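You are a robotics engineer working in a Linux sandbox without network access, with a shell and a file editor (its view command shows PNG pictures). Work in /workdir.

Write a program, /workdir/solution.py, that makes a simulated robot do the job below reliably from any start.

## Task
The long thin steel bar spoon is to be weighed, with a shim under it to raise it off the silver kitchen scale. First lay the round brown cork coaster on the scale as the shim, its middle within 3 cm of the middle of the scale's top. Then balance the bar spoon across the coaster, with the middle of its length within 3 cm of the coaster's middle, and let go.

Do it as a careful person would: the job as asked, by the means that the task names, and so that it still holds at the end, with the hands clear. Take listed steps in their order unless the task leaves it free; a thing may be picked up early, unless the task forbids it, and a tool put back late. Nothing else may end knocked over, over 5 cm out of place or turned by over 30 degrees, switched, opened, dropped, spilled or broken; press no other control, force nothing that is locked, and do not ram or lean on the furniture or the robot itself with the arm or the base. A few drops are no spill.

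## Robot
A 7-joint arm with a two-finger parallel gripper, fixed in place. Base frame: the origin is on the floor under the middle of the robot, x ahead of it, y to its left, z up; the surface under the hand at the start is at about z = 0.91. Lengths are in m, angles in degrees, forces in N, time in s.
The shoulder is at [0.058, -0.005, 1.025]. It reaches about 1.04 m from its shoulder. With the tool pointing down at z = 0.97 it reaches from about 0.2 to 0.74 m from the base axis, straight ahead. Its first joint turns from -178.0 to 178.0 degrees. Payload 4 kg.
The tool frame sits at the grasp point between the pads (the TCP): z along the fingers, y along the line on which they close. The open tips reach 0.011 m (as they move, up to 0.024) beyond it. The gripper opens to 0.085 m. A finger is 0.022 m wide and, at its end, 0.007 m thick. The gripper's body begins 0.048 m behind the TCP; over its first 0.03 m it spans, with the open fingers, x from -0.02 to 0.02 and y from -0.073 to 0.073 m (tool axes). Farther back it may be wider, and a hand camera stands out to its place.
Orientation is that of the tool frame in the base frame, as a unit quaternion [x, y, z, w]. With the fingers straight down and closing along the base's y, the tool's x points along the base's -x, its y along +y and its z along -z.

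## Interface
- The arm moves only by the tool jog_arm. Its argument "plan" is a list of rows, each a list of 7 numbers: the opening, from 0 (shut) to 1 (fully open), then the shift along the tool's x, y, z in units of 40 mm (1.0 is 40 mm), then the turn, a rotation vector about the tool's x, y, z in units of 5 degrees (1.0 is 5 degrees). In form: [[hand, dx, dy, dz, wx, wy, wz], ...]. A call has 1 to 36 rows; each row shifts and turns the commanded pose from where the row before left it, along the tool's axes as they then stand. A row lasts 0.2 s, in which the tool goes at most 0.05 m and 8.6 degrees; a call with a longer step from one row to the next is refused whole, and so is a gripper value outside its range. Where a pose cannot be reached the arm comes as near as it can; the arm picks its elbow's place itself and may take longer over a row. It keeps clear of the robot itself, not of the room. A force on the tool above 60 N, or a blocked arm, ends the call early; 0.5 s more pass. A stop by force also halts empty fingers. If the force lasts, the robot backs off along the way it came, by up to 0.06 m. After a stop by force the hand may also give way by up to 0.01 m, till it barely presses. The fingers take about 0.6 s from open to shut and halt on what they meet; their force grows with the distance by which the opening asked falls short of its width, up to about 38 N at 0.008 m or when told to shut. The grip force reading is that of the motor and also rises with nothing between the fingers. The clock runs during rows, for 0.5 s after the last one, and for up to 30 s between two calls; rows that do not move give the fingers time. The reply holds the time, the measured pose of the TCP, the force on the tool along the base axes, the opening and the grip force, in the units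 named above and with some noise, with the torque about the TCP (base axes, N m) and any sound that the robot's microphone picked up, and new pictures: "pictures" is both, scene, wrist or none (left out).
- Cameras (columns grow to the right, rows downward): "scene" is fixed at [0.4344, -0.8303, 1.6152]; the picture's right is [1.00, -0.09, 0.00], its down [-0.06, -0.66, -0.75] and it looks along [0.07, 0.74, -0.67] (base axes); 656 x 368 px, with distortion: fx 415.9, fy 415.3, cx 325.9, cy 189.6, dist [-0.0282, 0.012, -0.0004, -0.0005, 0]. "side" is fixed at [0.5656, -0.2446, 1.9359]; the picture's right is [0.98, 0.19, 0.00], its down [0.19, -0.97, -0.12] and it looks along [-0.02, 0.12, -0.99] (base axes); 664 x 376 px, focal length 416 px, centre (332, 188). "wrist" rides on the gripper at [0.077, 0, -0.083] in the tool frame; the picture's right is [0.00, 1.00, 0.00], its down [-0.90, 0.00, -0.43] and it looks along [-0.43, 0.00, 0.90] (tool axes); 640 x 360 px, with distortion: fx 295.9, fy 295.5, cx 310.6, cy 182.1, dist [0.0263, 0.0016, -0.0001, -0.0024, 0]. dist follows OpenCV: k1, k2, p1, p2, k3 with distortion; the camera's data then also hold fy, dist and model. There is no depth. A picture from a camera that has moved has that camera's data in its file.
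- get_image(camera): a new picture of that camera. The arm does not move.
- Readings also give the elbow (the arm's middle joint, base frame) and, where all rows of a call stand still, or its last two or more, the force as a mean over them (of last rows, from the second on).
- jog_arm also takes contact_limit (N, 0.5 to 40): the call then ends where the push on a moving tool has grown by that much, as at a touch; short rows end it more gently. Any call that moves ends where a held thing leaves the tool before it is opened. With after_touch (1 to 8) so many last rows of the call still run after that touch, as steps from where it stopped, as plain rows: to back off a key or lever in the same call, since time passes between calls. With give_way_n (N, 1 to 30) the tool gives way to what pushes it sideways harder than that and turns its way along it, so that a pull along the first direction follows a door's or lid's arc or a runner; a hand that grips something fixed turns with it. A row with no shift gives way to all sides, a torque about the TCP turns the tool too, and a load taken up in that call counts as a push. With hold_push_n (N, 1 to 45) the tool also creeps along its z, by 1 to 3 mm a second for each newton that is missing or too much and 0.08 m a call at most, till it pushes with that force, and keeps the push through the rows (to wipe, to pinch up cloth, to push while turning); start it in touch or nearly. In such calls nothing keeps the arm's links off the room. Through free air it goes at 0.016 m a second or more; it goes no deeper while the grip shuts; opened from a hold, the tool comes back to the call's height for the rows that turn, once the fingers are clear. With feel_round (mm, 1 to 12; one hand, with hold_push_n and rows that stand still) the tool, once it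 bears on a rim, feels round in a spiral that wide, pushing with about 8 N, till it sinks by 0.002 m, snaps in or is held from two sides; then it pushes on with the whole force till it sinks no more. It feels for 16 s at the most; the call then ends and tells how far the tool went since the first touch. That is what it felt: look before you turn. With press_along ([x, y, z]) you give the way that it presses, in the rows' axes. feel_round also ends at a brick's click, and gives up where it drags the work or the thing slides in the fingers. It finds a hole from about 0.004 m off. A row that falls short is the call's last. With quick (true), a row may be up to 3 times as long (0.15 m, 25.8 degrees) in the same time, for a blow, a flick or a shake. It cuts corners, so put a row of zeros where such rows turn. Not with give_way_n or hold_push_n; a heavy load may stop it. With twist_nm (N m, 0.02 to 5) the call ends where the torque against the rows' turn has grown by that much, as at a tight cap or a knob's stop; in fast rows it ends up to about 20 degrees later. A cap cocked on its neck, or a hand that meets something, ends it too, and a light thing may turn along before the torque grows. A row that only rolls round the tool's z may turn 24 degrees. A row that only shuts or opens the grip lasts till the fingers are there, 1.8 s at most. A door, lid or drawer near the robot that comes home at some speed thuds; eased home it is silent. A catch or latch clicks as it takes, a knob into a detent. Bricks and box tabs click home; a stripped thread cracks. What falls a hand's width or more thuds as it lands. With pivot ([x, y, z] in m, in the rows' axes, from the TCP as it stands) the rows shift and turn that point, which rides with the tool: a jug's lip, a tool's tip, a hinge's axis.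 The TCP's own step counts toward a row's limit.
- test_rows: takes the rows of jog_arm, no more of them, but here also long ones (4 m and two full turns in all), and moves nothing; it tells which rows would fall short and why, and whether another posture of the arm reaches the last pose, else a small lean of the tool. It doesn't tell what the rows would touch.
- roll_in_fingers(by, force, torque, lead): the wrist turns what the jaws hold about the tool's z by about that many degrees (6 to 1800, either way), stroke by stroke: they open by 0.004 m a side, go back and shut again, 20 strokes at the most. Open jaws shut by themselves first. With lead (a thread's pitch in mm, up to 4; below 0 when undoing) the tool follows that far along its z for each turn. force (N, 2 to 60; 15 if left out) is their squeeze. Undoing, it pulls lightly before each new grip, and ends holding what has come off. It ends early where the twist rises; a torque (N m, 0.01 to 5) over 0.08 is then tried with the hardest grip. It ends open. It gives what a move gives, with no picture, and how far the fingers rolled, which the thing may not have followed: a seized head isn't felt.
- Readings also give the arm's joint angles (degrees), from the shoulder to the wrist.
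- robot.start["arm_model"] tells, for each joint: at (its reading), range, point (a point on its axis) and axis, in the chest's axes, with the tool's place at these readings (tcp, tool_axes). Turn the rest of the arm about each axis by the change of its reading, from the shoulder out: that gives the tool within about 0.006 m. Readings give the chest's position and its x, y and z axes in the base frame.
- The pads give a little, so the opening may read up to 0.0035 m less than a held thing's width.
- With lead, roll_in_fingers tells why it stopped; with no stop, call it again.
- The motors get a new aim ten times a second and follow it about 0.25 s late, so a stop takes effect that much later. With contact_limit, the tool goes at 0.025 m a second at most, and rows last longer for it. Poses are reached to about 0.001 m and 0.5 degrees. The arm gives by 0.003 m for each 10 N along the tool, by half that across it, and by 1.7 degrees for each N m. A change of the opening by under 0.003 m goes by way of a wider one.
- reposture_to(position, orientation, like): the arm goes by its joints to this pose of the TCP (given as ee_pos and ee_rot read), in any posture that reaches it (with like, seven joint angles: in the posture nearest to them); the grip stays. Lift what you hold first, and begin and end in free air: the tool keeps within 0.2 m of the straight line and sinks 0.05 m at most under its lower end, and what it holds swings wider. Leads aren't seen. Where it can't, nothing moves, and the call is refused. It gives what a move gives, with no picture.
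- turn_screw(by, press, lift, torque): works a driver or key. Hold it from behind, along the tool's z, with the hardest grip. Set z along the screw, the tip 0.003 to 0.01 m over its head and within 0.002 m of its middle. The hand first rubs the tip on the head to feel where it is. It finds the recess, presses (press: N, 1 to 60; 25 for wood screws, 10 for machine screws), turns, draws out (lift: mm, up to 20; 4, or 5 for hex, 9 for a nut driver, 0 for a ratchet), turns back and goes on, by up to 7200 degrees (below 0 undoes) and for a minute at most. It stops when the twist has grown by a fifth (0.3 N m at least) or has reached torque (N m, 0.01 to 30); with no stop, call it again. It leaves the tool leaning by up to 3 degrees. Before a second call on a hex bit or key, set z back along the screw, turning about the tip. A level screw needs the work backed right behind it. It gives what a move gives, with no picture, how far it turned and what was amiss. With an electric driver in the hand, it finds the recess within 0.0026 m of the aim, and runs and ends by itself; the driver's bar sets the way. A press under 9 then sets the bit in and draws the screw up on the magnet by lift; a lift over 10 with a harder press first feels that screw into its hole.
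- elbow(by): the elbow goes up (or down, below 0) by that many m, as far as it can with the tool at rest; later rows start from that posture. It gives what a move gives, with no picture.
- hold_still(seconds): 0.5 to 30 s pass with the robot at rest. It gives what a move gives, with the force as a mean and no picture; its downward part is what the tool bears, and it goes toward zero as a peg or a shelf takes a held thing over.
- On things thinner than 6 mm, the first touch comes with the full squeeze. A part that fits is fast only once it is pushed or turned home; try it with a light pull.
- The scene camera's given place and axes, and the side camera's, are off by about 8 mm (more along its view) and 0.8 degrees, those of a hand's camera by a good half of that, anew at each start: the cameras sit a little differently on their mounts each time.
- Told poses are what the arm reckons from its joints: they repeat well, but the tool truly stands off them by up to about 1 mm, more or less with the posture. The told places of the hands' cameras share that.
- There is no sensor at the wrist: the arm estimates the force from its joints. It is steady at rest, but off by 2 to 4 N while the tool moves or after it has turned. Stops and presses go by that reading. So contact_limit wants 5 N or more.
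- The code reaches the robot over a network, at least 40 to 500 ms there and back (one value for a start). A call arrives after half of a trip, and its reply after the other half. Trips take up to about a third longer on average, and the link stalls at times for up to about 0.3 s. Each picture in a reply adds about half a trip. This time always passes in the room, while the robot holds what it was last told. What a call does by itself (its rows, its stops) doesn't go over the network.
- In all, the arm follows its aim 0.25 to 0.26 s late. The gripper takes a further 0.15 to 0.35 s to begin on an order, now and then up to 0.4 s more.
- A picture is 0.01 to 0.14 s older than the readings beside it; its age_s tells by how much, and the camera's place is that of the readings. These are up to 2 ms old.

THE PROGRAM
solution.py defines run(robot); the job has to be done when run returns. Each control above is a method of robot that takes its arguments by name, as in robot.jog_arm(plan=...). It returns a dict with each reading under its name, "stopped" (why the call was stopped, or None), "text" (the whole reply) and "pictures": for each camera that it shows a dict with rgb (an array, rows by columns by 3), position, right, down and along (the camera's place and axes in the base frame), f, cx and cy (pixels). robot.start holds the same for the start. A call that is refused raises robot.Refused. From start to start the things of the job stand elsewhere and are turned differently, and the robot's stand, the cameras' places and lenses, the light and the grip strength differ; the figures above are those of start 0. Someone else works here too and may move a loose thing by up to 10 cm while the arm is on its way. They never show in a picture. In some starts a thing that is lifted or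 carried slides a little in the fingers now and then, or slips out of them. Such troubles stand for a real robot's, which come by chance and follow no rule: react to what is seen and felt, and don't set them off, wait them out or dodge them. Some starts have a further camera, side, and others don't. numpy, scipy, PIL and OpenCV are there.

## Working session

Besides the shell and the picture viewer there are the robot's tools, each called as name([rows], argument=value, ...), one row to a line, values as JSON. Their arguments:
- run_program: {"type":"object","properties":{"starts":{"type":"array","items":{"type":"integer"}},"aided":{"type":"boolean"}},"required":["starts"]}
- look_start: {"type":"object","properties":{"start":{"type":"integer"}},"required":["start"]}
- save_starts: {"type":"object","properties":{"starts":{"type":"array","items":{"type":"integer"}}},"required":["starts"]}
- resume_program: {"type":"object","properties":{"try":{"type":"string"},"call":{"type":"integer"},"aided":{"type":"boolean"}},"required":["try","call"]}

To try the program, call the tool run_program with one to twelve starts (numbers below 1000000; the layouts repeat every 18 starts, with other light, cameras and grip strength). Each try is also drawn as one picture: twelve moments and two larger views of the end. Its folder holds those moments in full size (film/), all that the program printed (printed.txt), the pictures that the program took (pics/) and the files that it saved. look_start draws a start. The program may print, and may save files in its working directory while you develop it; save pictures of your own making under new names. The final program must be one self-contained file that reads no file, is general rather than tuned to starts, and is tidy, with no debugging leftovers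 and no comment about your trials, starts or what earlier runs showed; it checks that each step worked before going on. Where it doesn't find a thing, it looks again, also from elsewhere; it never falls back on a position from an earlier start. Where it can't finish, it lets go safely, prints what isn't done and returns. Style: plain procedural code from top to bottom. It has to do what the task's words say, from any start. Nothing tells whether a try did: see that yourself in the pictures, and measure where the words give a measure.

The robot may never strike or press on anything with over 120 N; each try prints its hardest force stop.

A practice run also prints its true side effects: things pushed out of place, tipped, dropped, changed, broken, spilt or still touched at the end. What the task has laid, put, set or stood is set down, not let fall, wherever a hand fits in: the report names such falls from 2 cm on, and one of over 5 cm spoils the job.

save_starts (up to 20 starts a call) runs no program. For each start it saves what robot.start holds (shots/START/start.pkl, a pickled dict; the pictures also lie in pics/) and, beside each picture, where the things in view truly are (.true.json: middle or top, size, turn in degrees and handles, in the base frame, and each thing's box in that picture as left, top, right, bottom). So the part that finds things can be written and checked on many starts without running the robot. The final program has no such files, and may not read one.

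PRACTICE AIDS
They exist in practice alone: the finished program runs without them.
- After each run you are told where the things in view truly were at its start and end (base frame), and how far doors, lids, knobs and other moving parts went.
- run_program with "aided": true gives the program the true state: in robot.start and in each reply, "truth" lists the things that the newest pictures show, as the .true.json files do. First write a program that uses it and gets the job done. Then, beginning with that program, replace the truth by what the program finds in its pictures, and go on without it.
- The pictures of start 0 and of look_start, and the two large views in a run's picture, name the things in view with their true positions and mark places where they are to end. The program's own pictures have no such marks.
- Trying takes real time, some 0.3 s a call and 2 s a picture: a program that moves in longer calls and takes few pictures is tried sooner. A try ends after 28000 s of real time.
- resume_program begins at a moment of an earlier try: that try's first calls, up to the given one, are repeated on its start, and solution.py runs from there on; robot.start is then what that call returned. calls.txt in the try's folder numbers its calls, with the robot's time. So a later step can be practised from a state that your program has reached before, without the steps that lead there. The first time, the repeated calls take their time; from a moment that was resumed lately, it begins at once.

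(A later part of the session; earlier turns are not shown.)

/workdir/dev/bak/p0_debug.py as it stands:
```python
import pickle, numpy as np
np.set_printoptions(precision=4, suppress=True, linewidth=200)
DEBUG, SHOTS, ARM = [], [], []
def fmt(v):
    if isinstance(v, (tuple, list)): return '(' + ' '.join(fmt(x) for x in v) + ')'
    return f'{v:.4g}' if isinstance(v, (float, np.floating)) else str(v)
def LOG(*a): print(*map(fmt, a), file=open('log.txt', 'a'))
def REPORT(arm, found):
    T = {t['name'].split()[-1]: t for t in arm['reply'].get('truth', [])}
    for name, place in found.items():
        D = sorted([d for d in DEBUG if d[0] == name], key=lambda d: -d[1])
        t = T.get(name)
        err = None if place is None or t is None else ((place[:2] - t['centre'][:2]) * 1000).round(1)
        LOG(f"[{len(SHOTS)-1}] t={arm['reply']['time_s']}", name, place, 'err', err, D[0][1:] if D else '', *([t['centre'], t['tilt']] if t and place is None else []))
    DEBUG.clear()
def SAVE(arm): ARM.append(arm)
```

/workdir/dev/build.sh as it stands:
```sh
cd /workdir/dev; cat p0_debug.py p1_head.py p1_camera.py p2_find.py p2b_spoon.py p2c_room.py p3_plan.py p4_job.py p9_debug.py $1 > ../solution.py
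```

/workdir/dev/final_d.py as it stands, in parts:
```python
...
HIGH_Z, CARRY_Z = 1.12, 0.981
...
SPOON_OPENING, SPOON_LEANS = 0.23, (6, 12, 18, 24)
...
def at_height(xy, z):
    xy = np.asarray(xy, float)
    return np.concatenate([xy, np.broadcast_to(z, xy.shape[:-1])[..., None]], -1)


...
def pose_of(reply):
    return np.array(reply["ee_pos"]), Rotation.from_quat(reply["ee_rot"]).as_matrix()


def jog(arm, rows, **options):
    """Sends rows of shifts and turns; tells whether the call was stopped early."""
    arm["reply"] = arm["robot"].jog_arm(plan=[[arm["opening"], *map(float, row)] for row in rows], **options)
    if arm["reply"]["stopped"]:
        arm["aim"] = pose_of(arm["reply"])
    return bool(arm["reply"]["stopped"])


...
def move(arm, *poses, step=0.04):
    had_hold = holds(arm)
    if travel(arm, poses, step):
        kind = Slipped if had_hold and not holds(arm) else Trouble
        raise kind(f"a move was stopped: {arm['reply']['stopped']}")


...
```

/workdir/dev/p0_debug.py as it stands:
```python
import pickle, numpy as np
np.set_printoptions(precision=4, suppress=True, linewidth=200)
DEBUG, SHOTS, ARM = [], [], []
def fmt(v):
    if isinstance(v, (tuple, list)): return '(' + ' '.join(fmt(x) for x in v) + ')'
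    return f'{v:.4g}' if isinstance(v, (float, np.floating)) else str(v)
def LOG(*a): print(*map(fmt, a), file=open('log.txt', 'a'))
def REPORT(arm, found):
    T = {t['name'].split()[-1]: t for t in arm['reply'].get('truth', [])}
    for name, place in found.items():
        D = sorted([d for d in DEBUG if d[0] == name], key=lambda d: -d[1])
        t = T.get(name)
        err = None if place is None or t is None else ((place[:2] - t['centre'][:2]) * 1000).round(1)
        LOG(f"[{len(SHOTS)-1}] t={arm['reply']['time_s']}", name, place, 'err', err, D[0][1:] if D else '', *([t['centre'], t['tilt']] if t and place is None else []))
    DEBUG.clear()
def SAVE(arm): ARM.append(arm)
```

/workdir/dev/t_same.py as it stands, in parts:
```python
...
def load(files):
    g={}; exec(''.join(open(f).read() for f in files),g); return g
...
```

View /workdir/runs/047_start160/film.png

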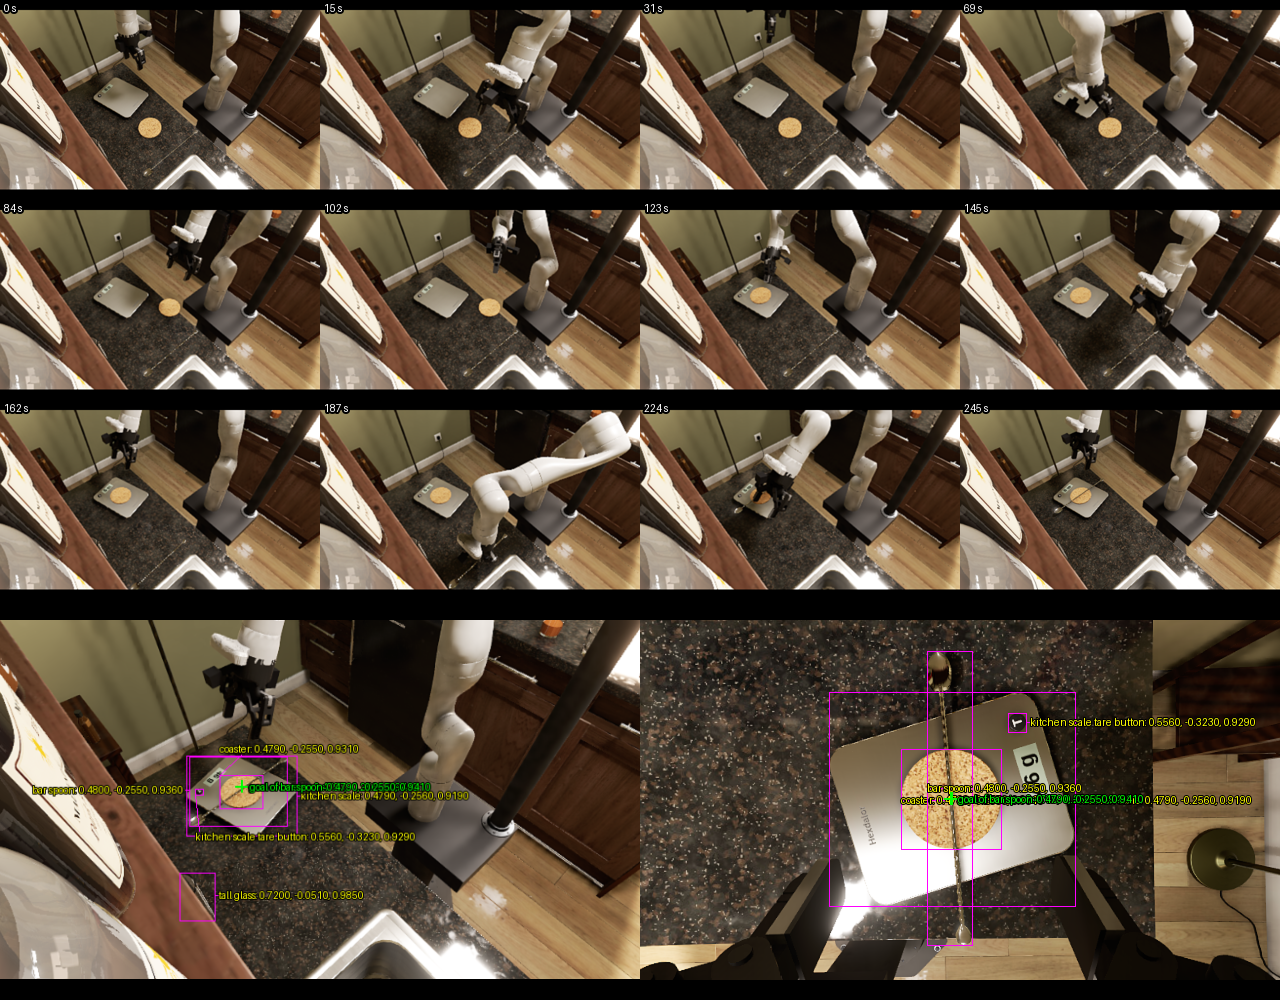

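```bash
cd /workdir/runs/047_start160; cat calls.txt | tr '\n' ';'; ls pics | tr '\n' ' '; python - <<'EOF'
import json,glob,numpy as np
for f in sorted(glob.glob('pics/*wrist.json')):
    d=json.load(open(f)); print(f[5:], np.round(d.get('position',[0]),3), np.round(d.get('along',[0]),2))
EOF
```

```text
1 8.8 s reposture_to;2 9.6 s jog_arm;3 10.6 s jog_arm;4 12.6 s jog_arm;5 13.3 s jog_arm;6 14.9 s jog_arm;7 15.7 s jog_arm;8 17.1 s jog_arm;9 17.9 s jog_arm;10 20.0 s jog_arm;11 20.8 s jog_arm;12 22.1 s jog_arm;13 22.9 s jog_arm;14 25.5 s jog_arm;15 27.0 s jog_arm;16 28.3 s jog_arm;17 29.1 s jog_arm;18 30.5 s jog_arm;19 31.3 s jog_arm;20 63.7 s jog_arm;21 64.5 s jog_arm;22 69.1 s jog_arm;23 71.3 s jog_arm;24 72.7 s jog_arm;25 73.5 s jog_arm;26 77.8 s jog_arm;27 78.7 s jog_arm;28 79.8 s jog_arm;29 81.4 s jog_arm;30 82.8 s jog_arm;31 83.6 s jog_arm;32 89.6 s jog_arm;33 91.2 s jog_arm;34 101.9 s reposture_to;35 103.9 s jog_arm;36 107.5 s jog_arm;37 108.9 s jog_arm;38 110.1 s jog_arm;39 112.7 s jog_arm;40 115.1 s jog_arm;41 115.9 s jog_arm;42 117.1 s jog_arm;43 118.3 s jog_arm;44 120.7 s jog_arm;45 123.3 s jog_arm;46 124.5 s jog_arm;47 126.1 s jog_arm;48 136.6 s reposture_to;49 138.3 s jog_arm;50 139.1 s jog_arm;51 145.0 s jog_arm;52 145.8 s jog_arm;53 147.4 s jog_arm;54 149.0 s jog_arm;55 149.8 s jog_arm;56 151.3 s jog_arm;57 152.9 s jog_arm;58 153.8 s jog_arm;59 154.9 s jog_arm;60 156.1 s jog_arm;61 157.3 s jog_arm;62 158.7 s jog_arm;63 162.1 s jog_arm;64 163.7 s jog_arm;65 169.1 s jog_arm;66 169.9 s jog_arm;67 177.1 s jog_arm;68 178.7 s jog_arm;69 179.5 s jog_arm;70 181.0 s jog_arm;71 182.9 s jog_arm;72 183.8 s jog_arm;73 184.9 s jog_arm;74 186.7 s jog_arm;75 191.1 s jog_arm;76 191.9 s jog_arm;77 194.5 s jog_arm;78 195.3 s jog_arm;79 196.4 s jog_arm;80 197.6 s jog_arm;81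 199.0 s jog_arm;82 200.0 s jog_arm;83 201.1 s jog_arm;84 202.0 s jog_arm;85 203.0 s jog_arm;86 204.0 s jog_arm;87 211.9 s reposture_to;88 213.4 s jog_arm;89 214.2 s jog_arm;90 216.0 s jog_arm;91 216.8 s jog_arm;92 218.3 s jog_arm;93 219.1 s jog_arm;94 220.6 s jog_arm;95 221.4 s jog_arm;96 223.6 s jog_arm;97 224.4 s jog_arm;98 225.7 s jog_arm;99 226.5 s jog_arm;100 228.3 s jog_arm;101 229.1 s jog_arm;102 230.5 s jog_arm;103 231.3 s jog_arm;104 232.8 s jog_arm;105 233.6 s jog_arm;106 243.8 s jog_arm;107 244.6 s jog_arm;000_scene.json 000_scene.png 000_side.json 000_side.png 000_wrist.json 000_wrist.png 004_wrist.json 004_wrist.png 006_wrist.json 006_wrist.png 009_wrist.json 009_wrist.png 011_wrist.json 011_wrist.png 014_wrist.json 014_wrist.png 016_wrist.json 016_wrist.png 019_wrist.json 019_wrist.png 021_wrist.json 021_wrist.png 024_wrist.json 024_wrist.png 027_wrist.json 027_wrist.png 032_wrist.json 032_wrist.png 039_wrist.json 039_wrist.png 043_wrist.json 043_wrist.png 054_wrist.json 054_wrist.png 065_wrist.json 065_wrist.png 068_wrist.json 068_wrist.png 071_wrist.json 071_wrist.png 082_wrist.json 082_wrist.png 084_wrist.json 084_wrist.png 088_wrist.json 088_wrist.png 096_wrist.json 096_wrist.png 111_wrist.json 111_wrist.png 113_wrist.json 113_wrist.png 115_wrist.json 115_wrist.png 117_wrist.json 117_wrist.png 120_wrist.json 120_wrist.png 122_wrist.json 122_wrist.png 124_wrist.json 124_wrist.png 126_wrist.json 126_wrist.png 128_wrist.json 128_wrist.png 131_wrist.json 131_wrist.png 000_wrist.json [ 0.325 -0.223  1.201] [ 0.43 -0.   -0.9 ]
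004_wrist.json [ 0.454 -0.099  1.29 ] [-0.2  -0.   -0.98]
006_wrist.json [0.43  0.119 1.29 ] [-0.18 -0.07 -0.98]
009_wrist.json [0.529 0.126 1.3  ] [ 0.05  0.01 -1.  ]
011_wrist.json [0.574 0.121 1.264] [ 0.35 -0.   -0.94]
014_wrist.json [ 0.574 -0.099  1.264] [ 0.35 -0.   -0.94]
016_wrist.json [ 0.528 -0.099  1.3  ] [ 0.05 -0.   -1.  ]
019_wrist.json [ 0.564 -0.309  1.263] [ 0.35 -0.06 -0.94]
021_wrist.json [ 0.507 -0.337  1.299] [ 0.05 -0.01 -1.  ]
024_wrist.json [ 0.407 -0.327  1.29 ] [-0.17  0.1  -0.98]
027_wrist.json [ 0.478 -0.036  1.229] [-0.01 -0.   -1.  ]
032_wrist.json [ 0.606 -0.016  1.006] [-0.42 -0.07 -0.9 ]
039_wrist.json [ 0.343 -0.059  1.228] [-0.01  0.   -1.  ]
043_wrist.json [ 0.469 -0.224  1.228] [-0.01 -0.   -1.  ]
054_wrist.json [ 0.347 -0.244  1.051] [ 0.86  0.07 -0.51]
065_wrist.json [ 0.478 -0.256  1.228] [-0.01 -0.   -1.  ]
068_wrist.json [0.48  0.109 1.228] [-0.01 -0.   -1.  ]
071_wrist.json [0.508 0.108 1.124] [-0.02  0.   -1.  ]
082_wrist.json [ 0.478 -0.257  1.228] [-0.01  0.   -1.  ]
084_wrist.json [0.482 0.108 1.228] [-0. -0. -1.]
088_wrist.json [0.576 0.113 1.124] [-0.02 -0.   -1.  ]
096_wrist.json [ 0.543 -0.251  1.073] [-0.33 -0.03 -0.94]
111_wrist.json [ 0.434 -0.059  1.259] [-0.2  -0.   -0.98]
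113_wrist.json [0.41 0.16 1.26] [-0.18 -0.07 -0.98]
115_wrist.json [0.509 0.165 1.27 ] [ 0.04  0.01 -1.  ]
117_wrist.json [0.554 0.16  1.233] [ 0.35 -0.   -0.94]
120_wrist.json [ 0.554 -0.059  1.234] [ 0.35 -0.   -0.94]
122_wrist.json [ 0.509 -0.059  1.27 ] [ 0.04 -0.   -1.  ]
124_wrist.json [ 0.544 -0.268  1.233] [ 0.35 -0.06 -0.94]
126_wrist.json [ 0.487 -0.297  1.27 ] [ 0.04 -0.01 -1.  ]
128_wrist.json [ 0.388 -0.286  1.26 ] [-0.18  0.1  -0.98]
131_wrist.json [ 0.478 -0.255  1.228] [-0.01  0.   -1.  ]
```

```bash
cd /workdir/dev; cat > x_up.py <<'EOF'
def run(robot):
    arm = {"robot": robot, "reply": robot.start, "aim": pose_of(robot.start), "opening": SPOON_OPENING, "mount": np.zeros(6)}
    ARM.append(arm)
    print(robot.start["text"])
    goal = at_height(arm["aim"][0][:2], HIGH_Z), arm["aim"][1]
    row = np.append((goal[0] - arm["aim"][0]) @ goal[1] / 0.04, [0, 0, 0]) / 4
    print(robot.test_rows(plan=[[SPOON_OPENING, *map(float, row)]] * 4)["text"])
    try: move(arm, goal)
    except Trouble as t: print(t)
    print(goal[0], arm["reply"]["text"])
    for k in range(2):
        jog(arm, np.zeros((3, 6))); print(arm["reply"]["ee_pos"], arm["reply"]["text"].split('joint angles')[1][:60])
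EOF
sh build.sh x_up.py
```

```text
(no output)
```

resume_program(try="047_start160", call=80, aided=true)

```text
start 160: the program ran to its end; ended at 203 s after 5 calls; force stops 0; side effects: none; picture: runs/048_start160/film.png
truly, at the start (base frame, m): coaster middle [0.479, -0.037, 0.913], turned 29.0 degrees; kitchen scale middle [0.479, -0.256, 0.919], turned 16.0 degrees; bar spoon middle [0.481, 0.107, 0.914], turned 0.0 degrees; kitchen scale tare button middle [0.556, -0.323, 0.929], slid to -0.0 (shut 0.0, open 0.002); top back bar drawer middle [0.575, -0.193, 0.787], slid to 0.0 (shut 0.0, open 0.475); tall glass middle [0.72, -0.051, 0.985], turned -90.0 degrees; pineapple middle [0.8, -0.33, 1.045], turned -90.0 degrees
truly, at the end (base frame, m): coaster middle [0.479, -0.255, 0.931], turned 23.0 degrees; kitchen scale middle [0.479, -0.256, 0.919], turned 16.0 degrees; bar spoon middle [0.48, -0.255, 0.936], turned 4.0 degrees; kitchen scale tare button middle [0.556, -0.323, 0.929], slid to -0.0 (shut 0.0, open 0.002); tall glass middle [0.72, -0.051, 0.985], turned -90.0 degrees; pineapple middle [0.8, -0.33, 1.045], turned -90.0 degrees
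truly, parts that move: kitchen scale tare button slides from 0 (shut) to 2 (open) mm: -0 at the start, -0 to -0 on the way, -0 at the end; top back bar drawer slides from 0 (shut) to 475 (open) mm: 0 at the start, 0 to 0 on the way, 0 at the end; tap spout turns from 0 (shut) to 60 (open) degrees: 0 at the start, 0 to 0 on the way, 0 at the end; tap lever turns from 0 (shut) to 40 (open) degrees: 0 at the start, 0 to 0 on the way, 0 at the end
time_s: 197.6
ee_pos: [0.4761, -0.2572, 0.9896]
ee_rot: [0.998, 0.04, 0.051, 0.0]
ft_force: [1.2, 1.0, -1.4]
ft_torque: [-0.14, 0.15, -0.11]
width: 0.0199
gripper_force: 0.0
joint angles: [-174.9, -42.3, -102.9, 85.8, -46.9, 82.9, 77.7]
elbow: [0.3461, 0.0381, 1.3321]
joints allow a turn about the tool's z of: [260.0, -90.0]
chest position: [-0.0001, 0.0, 1.0247]
chest axes: [[1.0, 0.0, 0.0], [0.0, 1.0, 0.0], [0.0, 0.0, 1.0]]
would fall short: row 4 (row 4: joint 1 at its end (1 is at the shoulder); short by 0.03 m and 0.0 degrees; another posture of the arm reaches the last pose)
a pose was out of reach
[ 0.4761 -0.2572  1.12  ] time_s: 200.1
ee_pos: [0.4766, -0.2558, 1.089]
ee_rot: [0.998, 0.043, 0.052, 0.003]
ft_force: [1.3, 0.8, -1.9]
mean force: [1.54, 1.2, -1.53]
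ft_torque: [-0.08, 0.19, 0.14]
width: 0.0199
gripper_force: 0.1
joint angles: [-175.2, -41.4, -92.4, 72.0, -48.2, 99.8, 75.3]
elbow: [0.341, 0.036, 1.3362]
joints allow a turn about the tool's z of: [250.0, -100.0]
chest position: [-0.0001, 0.0, 1.0247]
chest axes: [[1.0, 0.0, 0.0], [0.0, 1.0, 0.0], [0.0, 0.0, 1.0]]
[0.4766, -0.2558, 1.089] : [-175.2, -41.4, -92.4, 72.0, -48.2, 99.8, 75.3]
elbow: [0.
[0.4766, -0.2557, 1.089] : [-175.2, -41.4, -92.4, 72.0, -48.2, 99.8, 75.3]
elbow: [0.
```

```bash
cd /workdir/dev; cp final_d.py ../solution.py; python - <<'EOF'
import glob,pickle,numpy as np
np.set_printoptions(precision=0,suppress=True,linewidth=200)
first=True; n=0; flips=0
for f in sorted(glob.glob('/workdir/runs/0*/shots.pkl')):
    try: S=pickle.load(open(f,'rb'))['shots']
    except Exception as e: continue
    if len(S)<15: continue
    if first: print([k for k in S[0].keys()]); first=False
    key=[k for k in S[0] if 'joint' in k and 'angle' in k]
    if not key: continue
    J=np.array([s[key[0]] for s in S]); P=np.array([s['ee_pos'] for s in S]); W=np.array([s['width'] for s in S])
    carry=(W<0.005)&(W>0.002)
    n+=1
    bad=(J[:,1]<-15)&(P[:,2]<1.05)&(np.abs(J[:,0])>90)
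    if bad.any(): flips+=1; print(f.split('/')[3],[(int(i),J[i,:3].round().tolist(),P[i].round(2).tolist()) for i in np.where(bad)[0]][:4])
print(n,flips)
EOF
```

```text
['stopped', 'text', 'time_s', 'ee_pos', 'ee_rot', 'ft_force', 'mean force', 'ft_torque', 'width', 'gripper_force', 'joint angles', 'elbow', "joints allow a turn about the tool's z of", 'chest position', 'chest axes', 'truth', 'pictures']
019_start89 [(13, [151.0, -46.0, 143.0], [0.63, -0.09, 0.92])]
027_start232 [(19, [-175.0, -40.0, -108.0], [0.48, -0.26, 0.98])]
60 2
```

```bash
cmp /workdir/solution.py /workdir/dev/final_d.py && echo same
```

```text
same
```

run_program(starts=[168,169,170,171,172,173,174,175,176,177,178,179])

```text
start 168: the program ran to its end; ended at 164 s after 67 calls; force stops 0; side effects: none; picture: runs/049_start168/film.png
truly, at the start (base frame, m): coaster middle [0.404, -0.098, 0.913], turned 119.0 degrees; kitchen scale middle [0.485, -0.356, 0.919], turned 17.0 degrees; bar spoon middle [0.743, 0.033, 0.914], turned 0.0 degrees
truly, at the end (base frame, m): coaster middle [0.484, -0.354, 0.931], turned 101.0 degrees; kitchen scale middle [0.485, -0.356, 0.919], turned 17.0 degrees; bar spoon middle [0.485, -0.353, 0.936], turned 0.0 degrees; kitchen scale tare button middle [0.563, -0.422, 0.929], slid to -0.0 (shut 0.0, open 0.002); pineapple middle [0.8, -0.33, 1.045], turned -90.0 degrees; top back bar drawer middle [0.575, -0.193, 0.787], slid to 0.0 (shut 0.0, open 0.475)
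truly, parts that move: kitchen scale tare button slides from 0 (shut) to 2 (open) mm: -0 at the start, -0 to -0 on the way, -0 at the end; top back bar drawer slides from 0 (shut) to 475 (open) mm: 0 at the start, 0 to 0 on the way, 0 at the end; tap spout turns from 0 (shut) to 60 (open) degrees: 0 at the start, 0 to 0 on the way, 0 at the end; tap lever turns from 0 (shut) to 40 (open) degrees: 0 at the start, 0 to 0 on the way, 0 at the end; second back bar drawer slides from 0 (shut) to 475 (open) mm: 0 at the start, 0 to 0 on the way, 0 at the end
Done: the coaster lies on the middle of the scale, with the spoon balanced across it.

start 169: the program ran to its end; ended at 418 s after 166 calls; force stops 0; side effects: none; picture: runs/049_start169/film.png
truly, at the start (base frame, m): coaster middle [0.619, -0.246, 0.913], turned -1.0 degrees; kitchen scale middle [0.455, -0.347, 0.919], turned 9.0 degrees; bar spoon middle [0.511, -0.095, 0.914], turned 0.0 degrees; top back bar drawer middle [0.625, -0.193, 0.787], slid to 0.0 (shut 0.0, open 0.475); tall glass middle [0.77, -0.223, 0.985], turned -90.0 degrees
truly, at the end (base frame, m): coaster middle [0.553, -0.35, 0.931], turned -12.0 degrees; kitchen scale middle [0.541, -0.355, 0.919], turned 12.0 degrees; bar spoon middle [0.552, -0.351, 0.936], turned 0.0 degrees; kitchen scale tare button middle [0.612, -0.429, 0.929], slid to -0.0 (shut 0.0, open 0.002); tall glass middle [0.77, -0.223, 0.985], turned -90.0 degrees; pineapple middle [0.85, -0.33, 1.045], turned -90.0 degrees; top back bar drawer middle [0.625, -0.193, 0.787], slid to 0.0 (shut 0.0, open 0.475)
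truly, parts that move: top back bar drawer slides from 0 (shut) to 475 (open) mm: 0 at the start, 0 to 0 on the way, 0 at the end; kitchen scale tare button slides from 0 (shut) to 2 (open) mm: -0 at the start, -0 to -0 on the way, -0 at the end; tap spout turns from 0 (shut) to 60 (open) degrees: 0 at the start, 0 to 0 on the way, 0 at the end; second back bar drawer slides from 0 (shut) to 475 (open) mm: 0 at the start, 0 to 0 on the way, 0 at the end; third back bar drawer slides from 0 (shut) to 475 (open) mm: 0 at the start, 0 to 0 on the way, 0 at the end; tap lever turns from 0 (shut) to 40 (open) degrees: 0 at the start, 0 to 0 on the way, 0 at the end
A step did not work: a move was stopped: stopped in row 1: the held thing left the tool; the commanded pose is now the measured one
Done: the coaster lies on the middle of the scale, with the spoon balanced across it.

start 170: the program ran to its end; ended at 187 s after 67 calls; force stops 0; side effects: none; picture: runs/049_start170/film.png
truly, at the start (base frame, m): coaster middle [0.553, -0.134, 0.913], turned -159.0 degrees; kitchen scale middle [0.608, -0.332, 0.919], turned -98.0 degrees; bar spoon middle [0.763, -0.036, 0.914], turned 0.0 degrees; kitchen scale tare button middle [0.515, -0.374, 0.929], slid to -0.0 (shut 0.0, open 0.002)
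truly, at the end (base frame, m): coaster middle [0.607, -0.331, 0.931], turned 164.0 degrees; kitchen scale middle [0.608, -0.332, 0.919], turned -98.0 degrees; bar spoon middle [0.606, -0.332, 0.936], turned -75.0 degrees; kitchen scale tare button middle [0.515, -0.374, 0.929], slid to -0.0 (shut 0.0, open 0.002); tall glass middle [0.77, -0.178, 0.985], turned -90.0 degrees; pineapple middle [0.85, -0.33, 1.045], turned -90.0 degrees; top back bar drawer middle [0.625, -0.193, 0.787], slid to 0.0 (shut 0.0, open 0.475)
truly, parts that move: kitchen scale tare button slides from 0 (shut) to 2 (open) mm: -0 at the start, -0 to -0 on the way, -0 at the end; tap spout turns from 0 (shut) to 60 (open) degrees: 0 at the start, 0 to 0 on the way, 0 at the end; top back bar drawer slides from 0 (shut) to 475 (open) mm: 0 at the start, 0 to 0 on the way, 0 at the end; second back bar drawer slides from 0 (shut) to 475 (open) mm: 0 at the start, 0 to 0 on the way, 0 at the end; third back bar drawer slides from 0 (shut) to 475 (open) mm: 0 at the start, 0 to 0 on the way, 0 at the end; tap lever turns from 0 (shut) to 40 (open) degrees: 0 at the start, 0 to 0 on the way, 0 at the end
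Done: the coaster lies on the middle of the scale, with the spoon balanced across it.

start 171: the program ran to its end; ended at 403 s after 185 calls; force stops 0; side effects: none; picture: runs/049_start171/film.png
truly, at the start (base frame, m): coaster middle [0.85, 0.068, 0.913], turned -180.0 degrees; kitchen scale middle [0.55, -0.374, 0.919], turned -46.0 degrees; bar spoon middle [0.715, -0.033, 0.914], turned 0.0 degrees
truly, at the end (base frame, m): coaster middle [0.551, -0.372, 0.931], turned 152.0 degrees; kitchen scale middle [0.55, -0.374, 0.919], turned -46.0 degrees; bar spoon middle [0.548, -0.369, 0.936], turned -25.0 degrees; kitchen scale tare button middle [0.527, -0.473, 0.929], slid to -0.0 (shut 0.0, open 0.002); pineapple middle [0.85, -0.33, 1.045], turned -90.0 degrees; tall glass middle [0.81, -0.09, 0.985], turned -90.0 degrees
truly, parts that move: tap spout turns from 0 (shut) to 60 (open) degrees: 0 at the start, 0 to 0 on the way, 0 at the end; kitchen scale tare button slides from 0 (shut) to 2 (open) mm: -0 at the start, -0 to -0 on the way, -0 at the end; tap lever turns from 0 (shut) to 40 (open) degrees: 0 at the start, 0 to 0 on the way, 0 at the end; top back bar drawer slides from 0 (shut) to 475 (open) mm: 0 at the start, 0 to 0 on the way, 0 at the end
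A step did not work: a move was stopped: stopped in row 17: the held thing left the tool; the commanded pose is now the measured one
A step did not work: a move was stopped: stopped in row 1: the held thing left the tool; the commanded pose is now the measured one
A step did not work: a move was stopped: stopped in row 1: the held thing left the tool; the commanded pose is now the measured one
Done: the coaster lies on the middle of the scale, with the spoon balanced across it.

start 172: the program ran to its end; ended at 225 s after 85 calls; force stops 0; side effects: none; picture: runs/049_start172/film.png
truly, at the start (base frame, m): coaster middle [0.579, -0.033, 0.913], turned -117.0 degrees; kitchen scale middle [0.55, -0.276, 0.919], turned -157.0 degrees; bar spoon middle [0.645, 0.065, 0.914], turned 0.0 degrees; kitchen scale tare button middle [0.465, -0.219, 0.929], slid to -0.0 (shut 0.0, open 0.002); tall glass middle [0.731, -0.09, 0.985], turned -90.0 degrees
truly, at the end (base frame, m): coaster middle [0.551, -0.279, 0.931], turned -131.0 degrees; kitchen scale middle [0.55, -0.276, 0.919], turned -157.0 degrees; bar spoon middle [0.549, -0.278, 0.936], turned 10.0 degrees; kitchen scale tare button middle [0.465, -0.219, 0.929], slid to -0.0 (shut 0.0, open 0.002); tall glass middle [0.731, -0.09, 0.985], turned -90.0 degrees; pineapple middle [0.85, -0.33, 1.045], turned -90.0 degrees
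truly, parts that move: kitchen scale tare button slides from 0 (shut) to 2 (open) mm: -0 at the start, -0 to -0 on the way, -0 at the end; tap spout turns from 0 (shut) to 60 (open) degrees: 0 at the start, 0 to 0 on the way, 0 at the end; tap lever turns from 0 (shut) to 40 (open) degrees: 0 at the start, 0 to 0 on the way, 0 at the end
Done: the coaster lies on the middle of the scale, with the spoon balanced across it.

start 173: the program ran to its end; ended at 197 s after 79 calls; force stops 0; side effects: none; picture: runs/049_start173/film.png
truly, at the start (base frame, m): coaster middle [0.484, -0.058, 0.913], turned -18.0 degrees; kitchen scale middle [0.476, -0.342, 0.919], turned 49.0 degrees; bar spoon middle [0.602, 0.096, 0.914], turned 0.0 degrees; kitchen scale tare button middle [0.577, -0.357, 0.929], slid to -0.0 (shut 0.0, open 0.002); tall glass middle [0.679, -0.09, 0.985], turned -90.0 degrees
truly, at the end (base frame, m): coaster middle [0.476, -0.342, 0.931], turned -34.0 degrees; kitchen scale middle [0.476, -0.342, 0.919], turned 49.0 degrees; bar spoon middle [0.476, -0.343, 0.936], turned 25.0 degrees; kitchen scale tare button middle [0.577, -0.357, 0.929], slid to -0.0 (shut 0.0, open 0.002); tall glass middle [0.679, -0.09, 0.985], turned -90.0 degrees; pineapple middle [0.85, -0.33, 1.045], turned -90.0 degrees
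truly, parts that move: kitchen scale tare button slides from 0 (shut) to 2 (open) mm: -0 at the start, -0 to -0 on the way, -0 at the end; tap spout turns from 0 (shut) to 60 (open) degrees: 0 at the start, 0 to 0 on the way, 0 at the end
Done: the coaster lies on the middle of the scale, with the spoon balanced across it.

start 174: the program ran to its end; ended at 176 s after 67 calls; force stops 0; side effects: none; picture: runs/049_start174/film.png
truly, at the start (base frame, m): coaster middle [0.382, -0.032, 0.913], turned 59.0 degrees; kitchen scale middle [0.535, -0.292, 0.919], turned 136.0 degrees; bar spoon middle [0.52, 0.152, 0.914], turned 0.0 degrees; kitchen scale tare button middle [0.555, -0.192, 0.929], slid to -0.0 (shut 0.0, open 0.002); top back bar drawer middle [0.575, -0.143, 0.787], slid to 0.0 (shut 0.0, open 0.475)
truly, at the end (base frame, m): coaster middle [0.541, -0.289, 0.931], turned 49.0 degrees; kitchen scale middle [0.535, -0.292, 0.919], turned 136.0 degrees; bar spoon middle [0.541, -0.288, 0.936], turned -21.0 degrees; kitchen scale tare button middle [0.555, -0.192, 0.929], slid to -0.0 (shut 0.0, open 0.002); pineapple middle [0.8, -0.28, 1.045], turned -90.0 degrees; tall glass middle [0.686, -0.04, 0.985], turned -90.0 degrees
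truly, parts that move: kitchen scale tare button slides from 0 (shut) to 2 (open) mm: -0 at the start, -0 to -0 on the way, -0 at the end; top back bar drawer slides from 0 (shut) to 475 (open) mm: 0 at the start, 0 to 0 on the way, 0 at the end; tap spout turns from 0 (shut) to 60 (open) degrees: 0 at the start, 0 to 0 on the way, 0 at the end
Done: the coaster lies on the middle of the scale, with the spoon balanced across it.

start 175: the program ran to its end; ended at 198 s after 81 calls; force stops 0; side effects: none; picture: runs/049_start175/film.png
truly, at the start (base frame, m): coaster middle [0.557, -0.042, 0.913], turned -68.0 degrees; kitchen scale middle [0.481, -0.306, 0.919], turned 27.0 degrees; bar spoon middle [0.564, 0.117, 0.914], turned 0.0 degrees; kitchen scale tare button middle [0.569, -0.358, 0.929], slid to -0.0 (shut 0.0, open 0.002)
truly, at the end (base frame, m): coaster middle [0.482, -0.304, 0.931], turned -76.0 degrees; kitchen scale middle [0.481, -0.306, 0.919], turned 27.0 degrees; bar spoon middle [0.481, -0.306, 0.936], turned 5.0 degrees; kitchen scale tare button middle [0.569, -0.358, 0.929], slid to -0.0 (shut 0.0, open 0.002); pineapple middle [0.85, -0.33, 1.045], turned -90.0 degrees; tall glass middle [0.77, -0.056, 0.985], turned -90.0 degrees
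truly, parts that move: kitchen scale tare button slides from 0 (shut) to 2 (open) mm: -0 at the start, -0 to -0 on the way, -0 at the end; tap spout turns from 0 (shut) to 60 (open) degrees: 0 at the start, 0 to 0 on the way, 0 at the end; top back bar drawer slides from 0 (shut) to 475 (open) mm: 0 at the start, 0 to 0 on the way, 0 at the end; second back bar drawer slides from 0 (shut) to 475 (open) mm: 0 at the start, 0 to 0 on the way, 0 at the end; tap lever turns from 0 (shut) to 40 (open) degrees: 0 at the start, 0 to 0 on the way, 0 at the end
Done: the coaster lies on the middle of the scale, with the spoon balanced across it.

start 176: the program ran to its end; ended at 185 s after 68 calls; force stops 0; side effects: none; picture: runs/049_start176/film.png
truly, at the start (base frame, m): coaster middle [0.763, -0.122, 0.913], turned 159.0 degrees; kitchen scale middle [0.424, -0.423, 0.919], turned 103.0 degrees; bar spoon middle [0.648, 0.043, 0.914], turned 0.0 degrees; kitchen scale tare button middle [0.495, -0.35, 0.929], slid to -0.0 (shut 0.0, open 0.002)
truly, at the end (base frame, m): coaster middle [0.423, -0.423, 0.931], turned 133.0 degrees; kitchen scale middle [0.424, -0.423, 0.919], turned 103.0 degrees; bar spoon middle [0.424, -0.426, 0.936], turned -56.0 degrees; kitchen scale tare button middle [0.495, -0.35, 0.929], slid to -0.0 (shut 0.0, open 0.002); tall glass middle [0.72, -0.265, 0.985], turned -90.0 degrees; top back bar drawer middle [0.575, -0.243, 0.787], slid to 0.0 (shut 0.0, open 0.475); pineapple middle [0.8, -0.38, 1.045], turned -90.0 degrees
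truly, parts that move: kitchen scale tare button slides from 0 (shut) to 2 (open) mm: -0 at the start, -0 to -0 on the way, -0 at the end; tap spout turns from 0 (shut) to 60 (open) degrees: 0 at the start, 0 to 0 on the way, 0 at the end; tap lever turns from 0 (shut) to 40 (open) degrees: 0 at the start, 0 to 0 on the way, 0 at the end; top back bar drawer slides from 0 (shut) to 475 (open) mm: 0 at the start, 0 to 0 on the way, 0 at the end; second back bar drawer slides from 0 (shut) to 475 (open) mm: 0 at the start, 0 to 0 on the way, 0 at the end
Done: the coaster lies on the middle of the scale, with the spoon balanced across it.

start 177: the program ran to its end; ended at 197 s after 83 calls; force stops 0; side effects: none; picture: runs/049_start177/film.png
truly, at the start (base frame, m): coaster middle [0.497, 0.094, 0.913], turned 98.0 degrees; kitchen scale middle [0.632, -0.119, 0.919], turned 114.0 degrees; bar spoon middle [0.684, 0.186, 0.914], turned 0.0 degrees
truly, at the end (base frame, m): coaster middle [0.634, -0.119, 0.931], turned 84.0 degrees; kitchen scale middle [0.632, -0.119, 0.919], turned 114.0 degrees; bar spoon middle [0.634, -0.119, 0.936], turned -41.0 degrees; kitchen scale tare button middle [0.687, -0.033, 0.929], slid to -0.0 (shut 0.0, open 0.002); tall glass middle [0.82, 0.0, 0.985], turned -90.0 degrees; top back bar drawer middle [0.675, -0.143, 0.787], slid to 0.0 (shut 0.0, open 0.475); pineapple middle [0.9, -0.28, 1.045], turned -90.0 degrees
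truly, parts that move: kitchen scale tare button slides from 0 (shut) to 2 (open) mm: -0 at the start, -0 to -0 on the way, -0 at the end; top back bar drawer slides from 0 (shut) to 475 (open) mm: 0 at the start, 0 to 0 on the way, 0 at the end; second back bar drawer slides from 0 (shut) to 475 (open) mm: 0 at the start, 0 to 0 on the way, 0 at the end; tap spout turns from 0 (shut) to 60 (open) degrees: 0 at the start, 0 to 0 on the way, 0 at the end; tap lever turns from 0 (shut) to 40 (open) degrees: 0 at the start, 0 to 0 on the way, 0 at the end
Done: the coaster lies on the middle of the scale, with the spoon balanced across it.

start 178: the program ran to its end; ended at 208 s after 81 calls; force stops 0; side effects: none; picture: runs/049_start178/film.png
truly, at the start (base frame, m): coaster middle [0.479, -0.037, 0.913], turned 29.0 degrees; kitchen scale middle [0.479, -0.256, 0.919], turned 16.0 degrees; bar spoon middle [0.481, 0.107, 0.914], turned 0.0 degrees; tall glass middle [0.72, -0.051, 0.985], turned -90.0 degrees; kitchen scale tare button middle [0.556, -0.323, 0.929], slid to -0.0 (shut 0.0, open 0.002)
truly, at the end (base frame, m): coaster middle [0.478, -0.257, 0.931], turned 23.0 degrees; kitchen scale middle [0.479, -0.256, 0.919], turned 16.0 degrees; bar spoon middle [0.476, -0.258, 0.936], turned 0.0 degrees; kitchen scale tare button middle [0.556, -0.323, 0.929], slid to -0.0 (shut 0.0, open 0.002); tall glass middle [0.72, -0.051, 0.985], turned -90.0 degrees; pineapple middle [0.8, -0.33, 1.045], turned -90.0 degrees
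truly, parts that move: kitchen scale tare button slides from 0 (shut) to 2 (open) mm: -0 at the start, -0 to -0 on the way, -0 at the end; tap spout turns from 0 (shut) to 60 (open) degrees: 0 at the start, 0 to 0 on the way, 0 at the end; tap lever turns from 0 (shut) to 40 (open) degrees: 0 at the start, 0 to 0 on the way, 0 at the end
Done: the coaster lies on the middle of the scale, with the spoon balanced across it.

start 179: the program ran to its end; ended at 208 s after 80 calls; force stops 0; side effects: none; picture: runs/049_start179/film.png
truly, at the start (base frame, m): coaster middle [0.754, -0.176, 0.913], turned -138.0 degrees; kitchen scale middle [0.52, -0.326, 0.919], turned -15.0 degrees; bar spoon middle [0.743, 0.088, 0.914], turned 0.0 degrees
truly, at the end (base frame, m): coaster middle [0.518, -0.327, 0.931], turned -155.0 degrees; kitchen scale middle [0.52, -0.326, 0.919], turned -15.0 degrees; bar spoon middle [0.523, -0.326, 0.936], turned 0.0 degrees; kitchen scale tare button middle [0.551, -0.423, 0.929], slid to -0.0 (shut 0.0, open 0.002); pineapple middle [0.9, -0.33, 1.045], turned -90.0 degrees
truly, parts that move: kitchen scale tare button slides from 0 (shut) to 2 (open) mm: -0 at the start, -0 to -0 on the way, -0 at the end; tap spout turns from 0 (shut) to 60 (open) degrees: 0 at the start, 0 to 0 on the way, 0 at the end; top back bar drawer slides from 0 (shut) to 475 (open) mm: 0 at the start, 0 to 0 on the way, 0 at the end; second back bar drawer slides from 0 (shut) to 475 (open) mm: 0 at the start, 0 to 0 on the way, 0 at the end; tap lever turns from 0 (shut) to 40 (open) degrees: 0 at the start, 0 to 0 on the way, 0 at the end
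Done: the coaster lies on the middle of the scale, with the spoon balanced across it.
```

View /workdir/runs/049_start169/film.png

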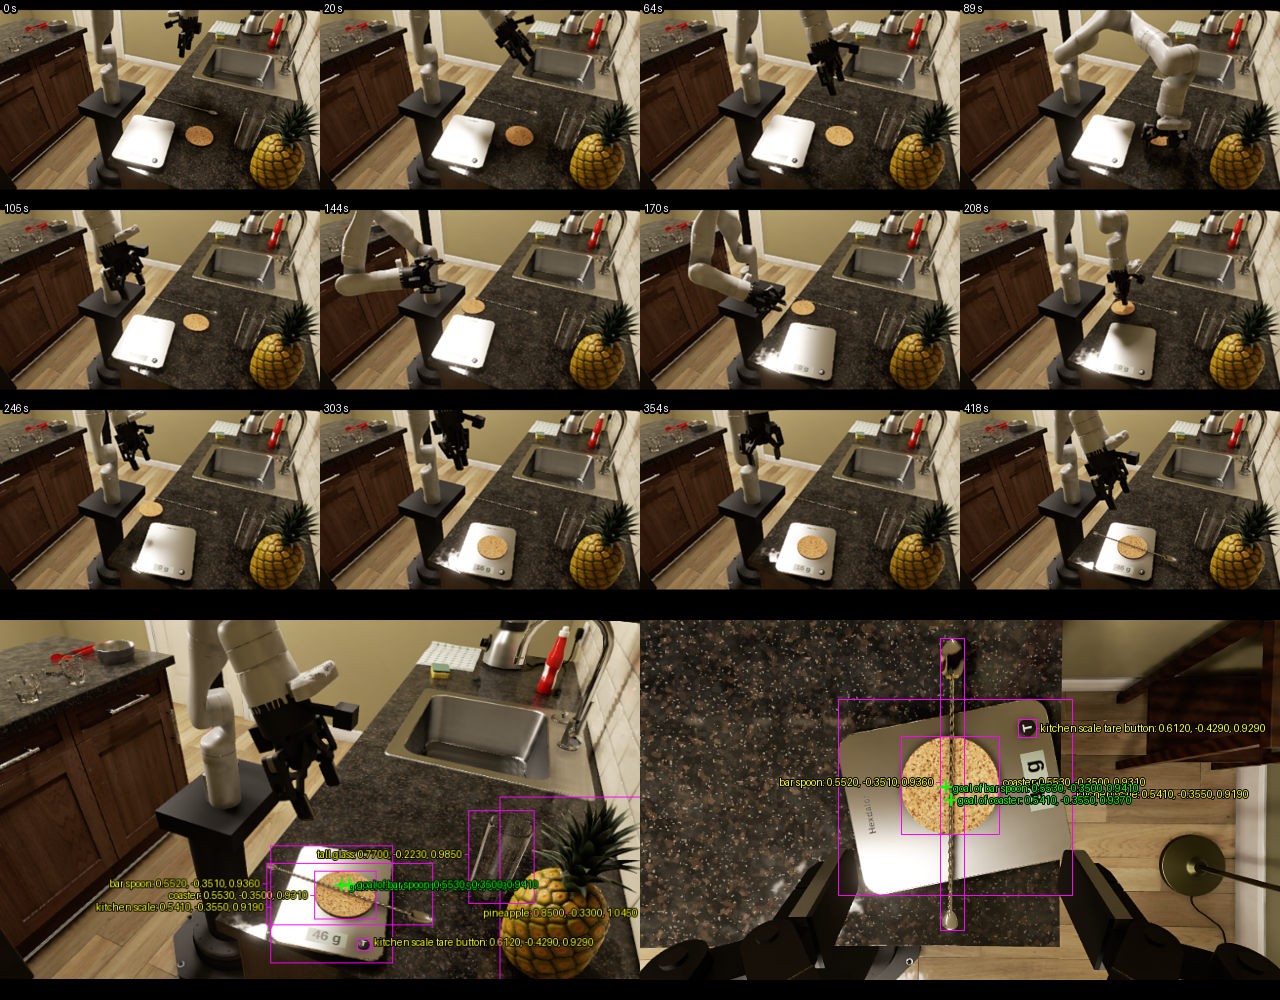

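View /workdir/runs/049_start171/film.png

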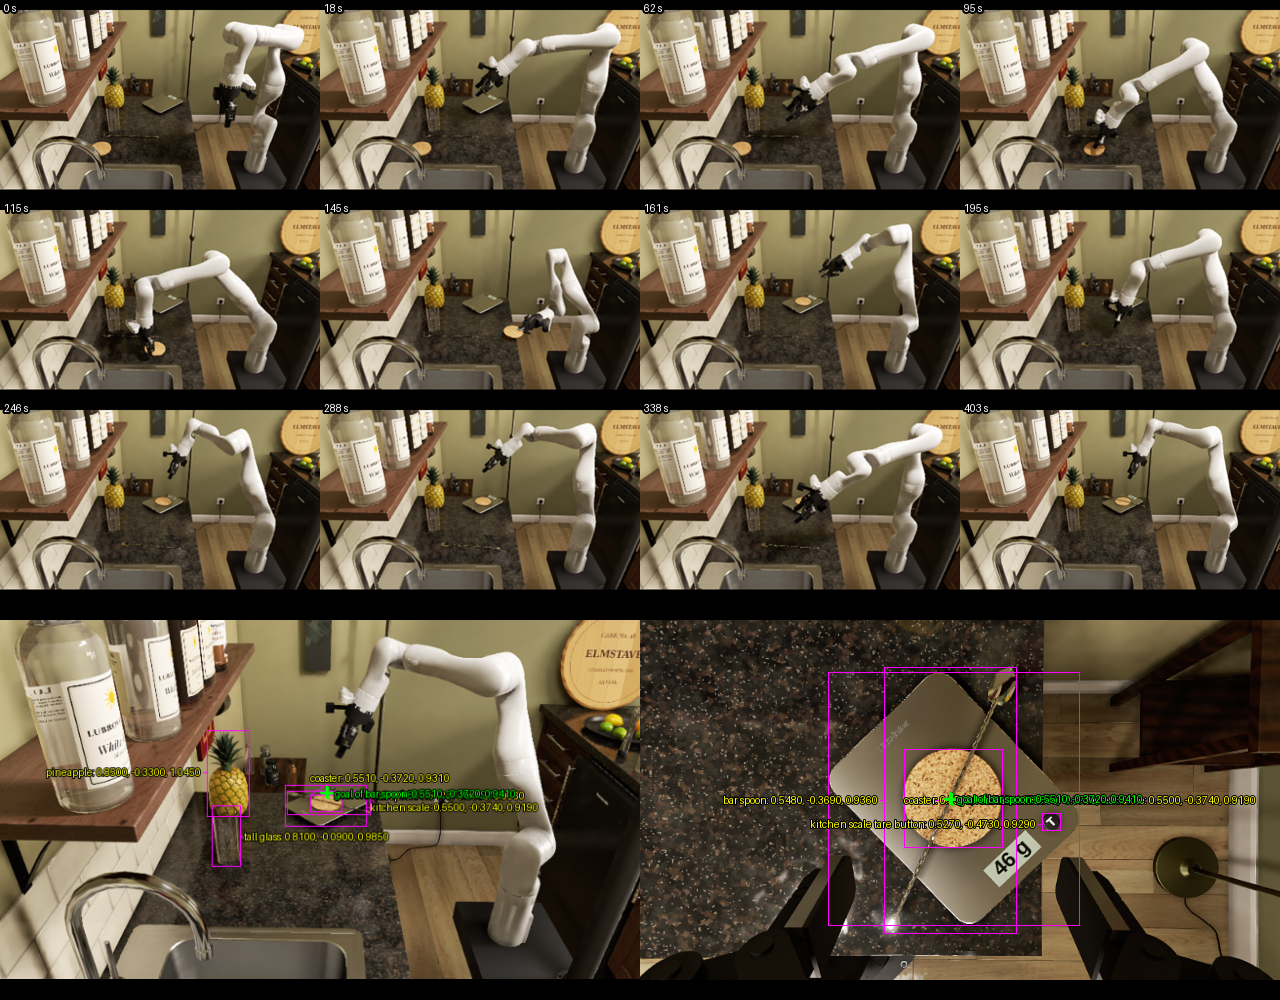

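```bash
cd /workdir/runs; cat ../dev/picmont.py; for r in 049_start169 049_start171 047_start156; do echo == $r; python - $r <<'EOF'
import json,glob,numpy as np,sys
print(' | '.join(f"{f.split('/')[-1][:3]} {np.round(json.load(open(f))['position'],2).tolist()}" for f in sorted(glob.glob(sys.argv[1]+'/pics/*wrist.json'))[10:] if 'position' in json.load(open(f))))
EOF
done
```

```text
import sys,json
from PIL import Image, ImageDraw
run,cols,scale=sys.argv[1],int(sys.argv[2]),float(sys.argv[3]); ims=[]
for k in map(int,sys.argv[4:]):
    f=f'/workdir/runs/{run}/pics/{k:03d}_wrist.png'; im=Image.open(f).convert('RGB'); j=json.load(open(f[:-3]+'json'))
    im=im.resize((int(im.width*scale),int(im.height*scale)))
    ImageDraw.Draw(im).text((4,4),f"{k} {[round(v,3) for v in j['position']]}",fill=(0,255,0)); ims.append(im)
w,h=ims[0].size; M=Image.new('RGB',(w*cols,h*((len(ims)+cols-1)//cols)))
for i,im in enumerate(ims): M.paste(im,(w*(i%cols),h*(i//cols)))
M.save('/workdir/dev/m.png')
== 049_start169
027 [0.62, -0.25, 1.23] | 030 [0.45, -0.35, 1.23] | 035 [0.67, -0.36, 1.01] | 043 [0.59, -0.18, 1.23] | 047 [0.45, -0.35, 1.23] | 052 [0.68, -0.19, 1.03] | 059 [0.39, -0.16, 1.23] | 069 [0.33, -0.3, 1.05] | 082 [0.45, -0.35, 1.23] | 084 [0.43, -0.16, 1.23] | 087 [0.54, -0.36, 1.23] | 091 [0.5, -0.15, 1.05] | 099 [0.41, -0.18, 1.23] | 101 [0.54, -0.35, 1.23] | 106 [0.54, -0.18, 1.01] | 113 [0.39, -0.18, 1.23] | 115 [0.54, -0.36, 1.23] | 124 [0.42, -0.3, 1.05] | 135 [0.54, -0.36, 1.23] | 137 [0.51, -0.1, 1.23] | 140 [0.54, -0.1, 1.12] | 153 [0.43, -0.06, 1.26] | 155 [0.41, 0.16, 1.26] | 158 [0.51, 0.17, 1.27] | 160 [0.55, 0.16, 1.23] | 162 [0.55, -0.06, 1.23] | 164 [0.51, -0.06, 1.27] | 166 [0.54, -0.27, 1.23] | 168 [0.49, -0.3, 1.27] | 171 [0.39, -0.29, 1.26] | 173 [0.55, -0.35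, 1.23] | 176 [0.54, -0.35, 1.23] | 178 [0.51, -0.1, 1.23] | 181 [0.54, -0.1, 1.12] | 189 [0.62, -0.35, 1.07] | 196 [0.55, -0.35, 1.23] | 198 [0.54, -0.36, 1.23]
== 049_start171
027 [0.61, 0.07, 1.23] | 031 [0.88, 0.07, 1.07] | 045 [0.57, 0.06, 1.23] | 050 [0.7, 0.13, 1.01] | 057 [0.39, -0.05, 1.23] | 067 [0.44, -0.3, 1.05] | 079 [0.55, -0.37, 1.23] | 081 [0.63, -0.03, 1.23] | 085 [0.74, -0.03, 1.12] | 098 [0.43, -0.06, 1.26] | 100 [0.41, 0.16, 1.26] | 103 [0.51, 0.17, 1.27] | 105 [0.55, 0.16, 1.23] | 107 [0.55, -0.06, 1.23] | 109 [0.51, -0.06, 1.27] | 111 [0.54, -0.27, 1.23] | 114 [0.49, -0.3, 1.27] | 116 [0.39, -0.29, 1.26] | 119 [0.55, -0.37, 1.23] | 121 [0.61, 0.05, 1.23] | 124 [0.64, 0.04, 1.12] | 138 [0.42, -0.14, 1.31] | 140 [0.4, 0.08, 1.31] | 142 [0.5, 0.09, 1.32] | 144 [0.54, 0.08, 1.28] | 146 [0.54, -0.14, 1.28] | 148 [0.5, -0.14, 1.32] | 151 [0.53, -0.35, 1.28] | 153 [0.48, -0.38, 1.32] | 155 [0.38, -0.37, 1.31] | 157 [0.55, -0.37, 1.23] | 160 [0.61, 0.05, 1.23] | 163 [0.64, 0.05, 1.12] | 176 [0.45, -0.1, 1.29] | 178 [0.43, 0.12, 1.29] | 180 [0.53, 0.13, 1.3] | 182 [0.57, 0.12, 1.26] | 185 [0.57, -0.1, 1.26] | 187 [0.53, -0.1, 1.3] | 189 [0.56, -0.31, 1.26] | 191 [0.51, -0.34, 1.3] | 193 [0.41, -0.33, 1.29] | 196 [0.55, -0.37, 1.23] | 198 [0.61, 0.05, 1.23] | 201 [0.64, 0.05, 1.12] | 209 [0.61, -0.4, 1.07] | 216 [0.55, -0.37, 1.23]
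== 047_start156
027 [0.38, -0.03, 1.23] | 036 [0.38, -0.03, 1.23] | 041 [0.57, -0.01, 1.01] | 048 [0.34, -0.06, 1.23] | 060 [0.41, -0.25, 1.05] | 071 [0.53, -0.29, 1.23] | 074 [0.52, 0.16, 1.23] | 077 [0.55, 0.15, 1.12] | 091 [0.43, -0.06, 1.26] | 094 [0.41, 0.16, 1.26] | 096 [0.51, 0.17, 1.27] | 098 [0.55, 0.16, 1.23] | 100 [0.55, -0.06, 1.23] | 103 [0.51, -0.06, 1.27] | 105 [0.54, -0.27, 1.23] | 107 [0.49, -0.3, 1.27] | 109 [0.39, -0.29, 1.26] | 112 [0.54, -0.29, 1.23] | 114 [0.49, 0.13, 1.23] | 117 [0.52, 0.13, 1.12] | 125 [0.6, -0.31, 1.07] | 133 [0.54, -0.29, 1.23]
```

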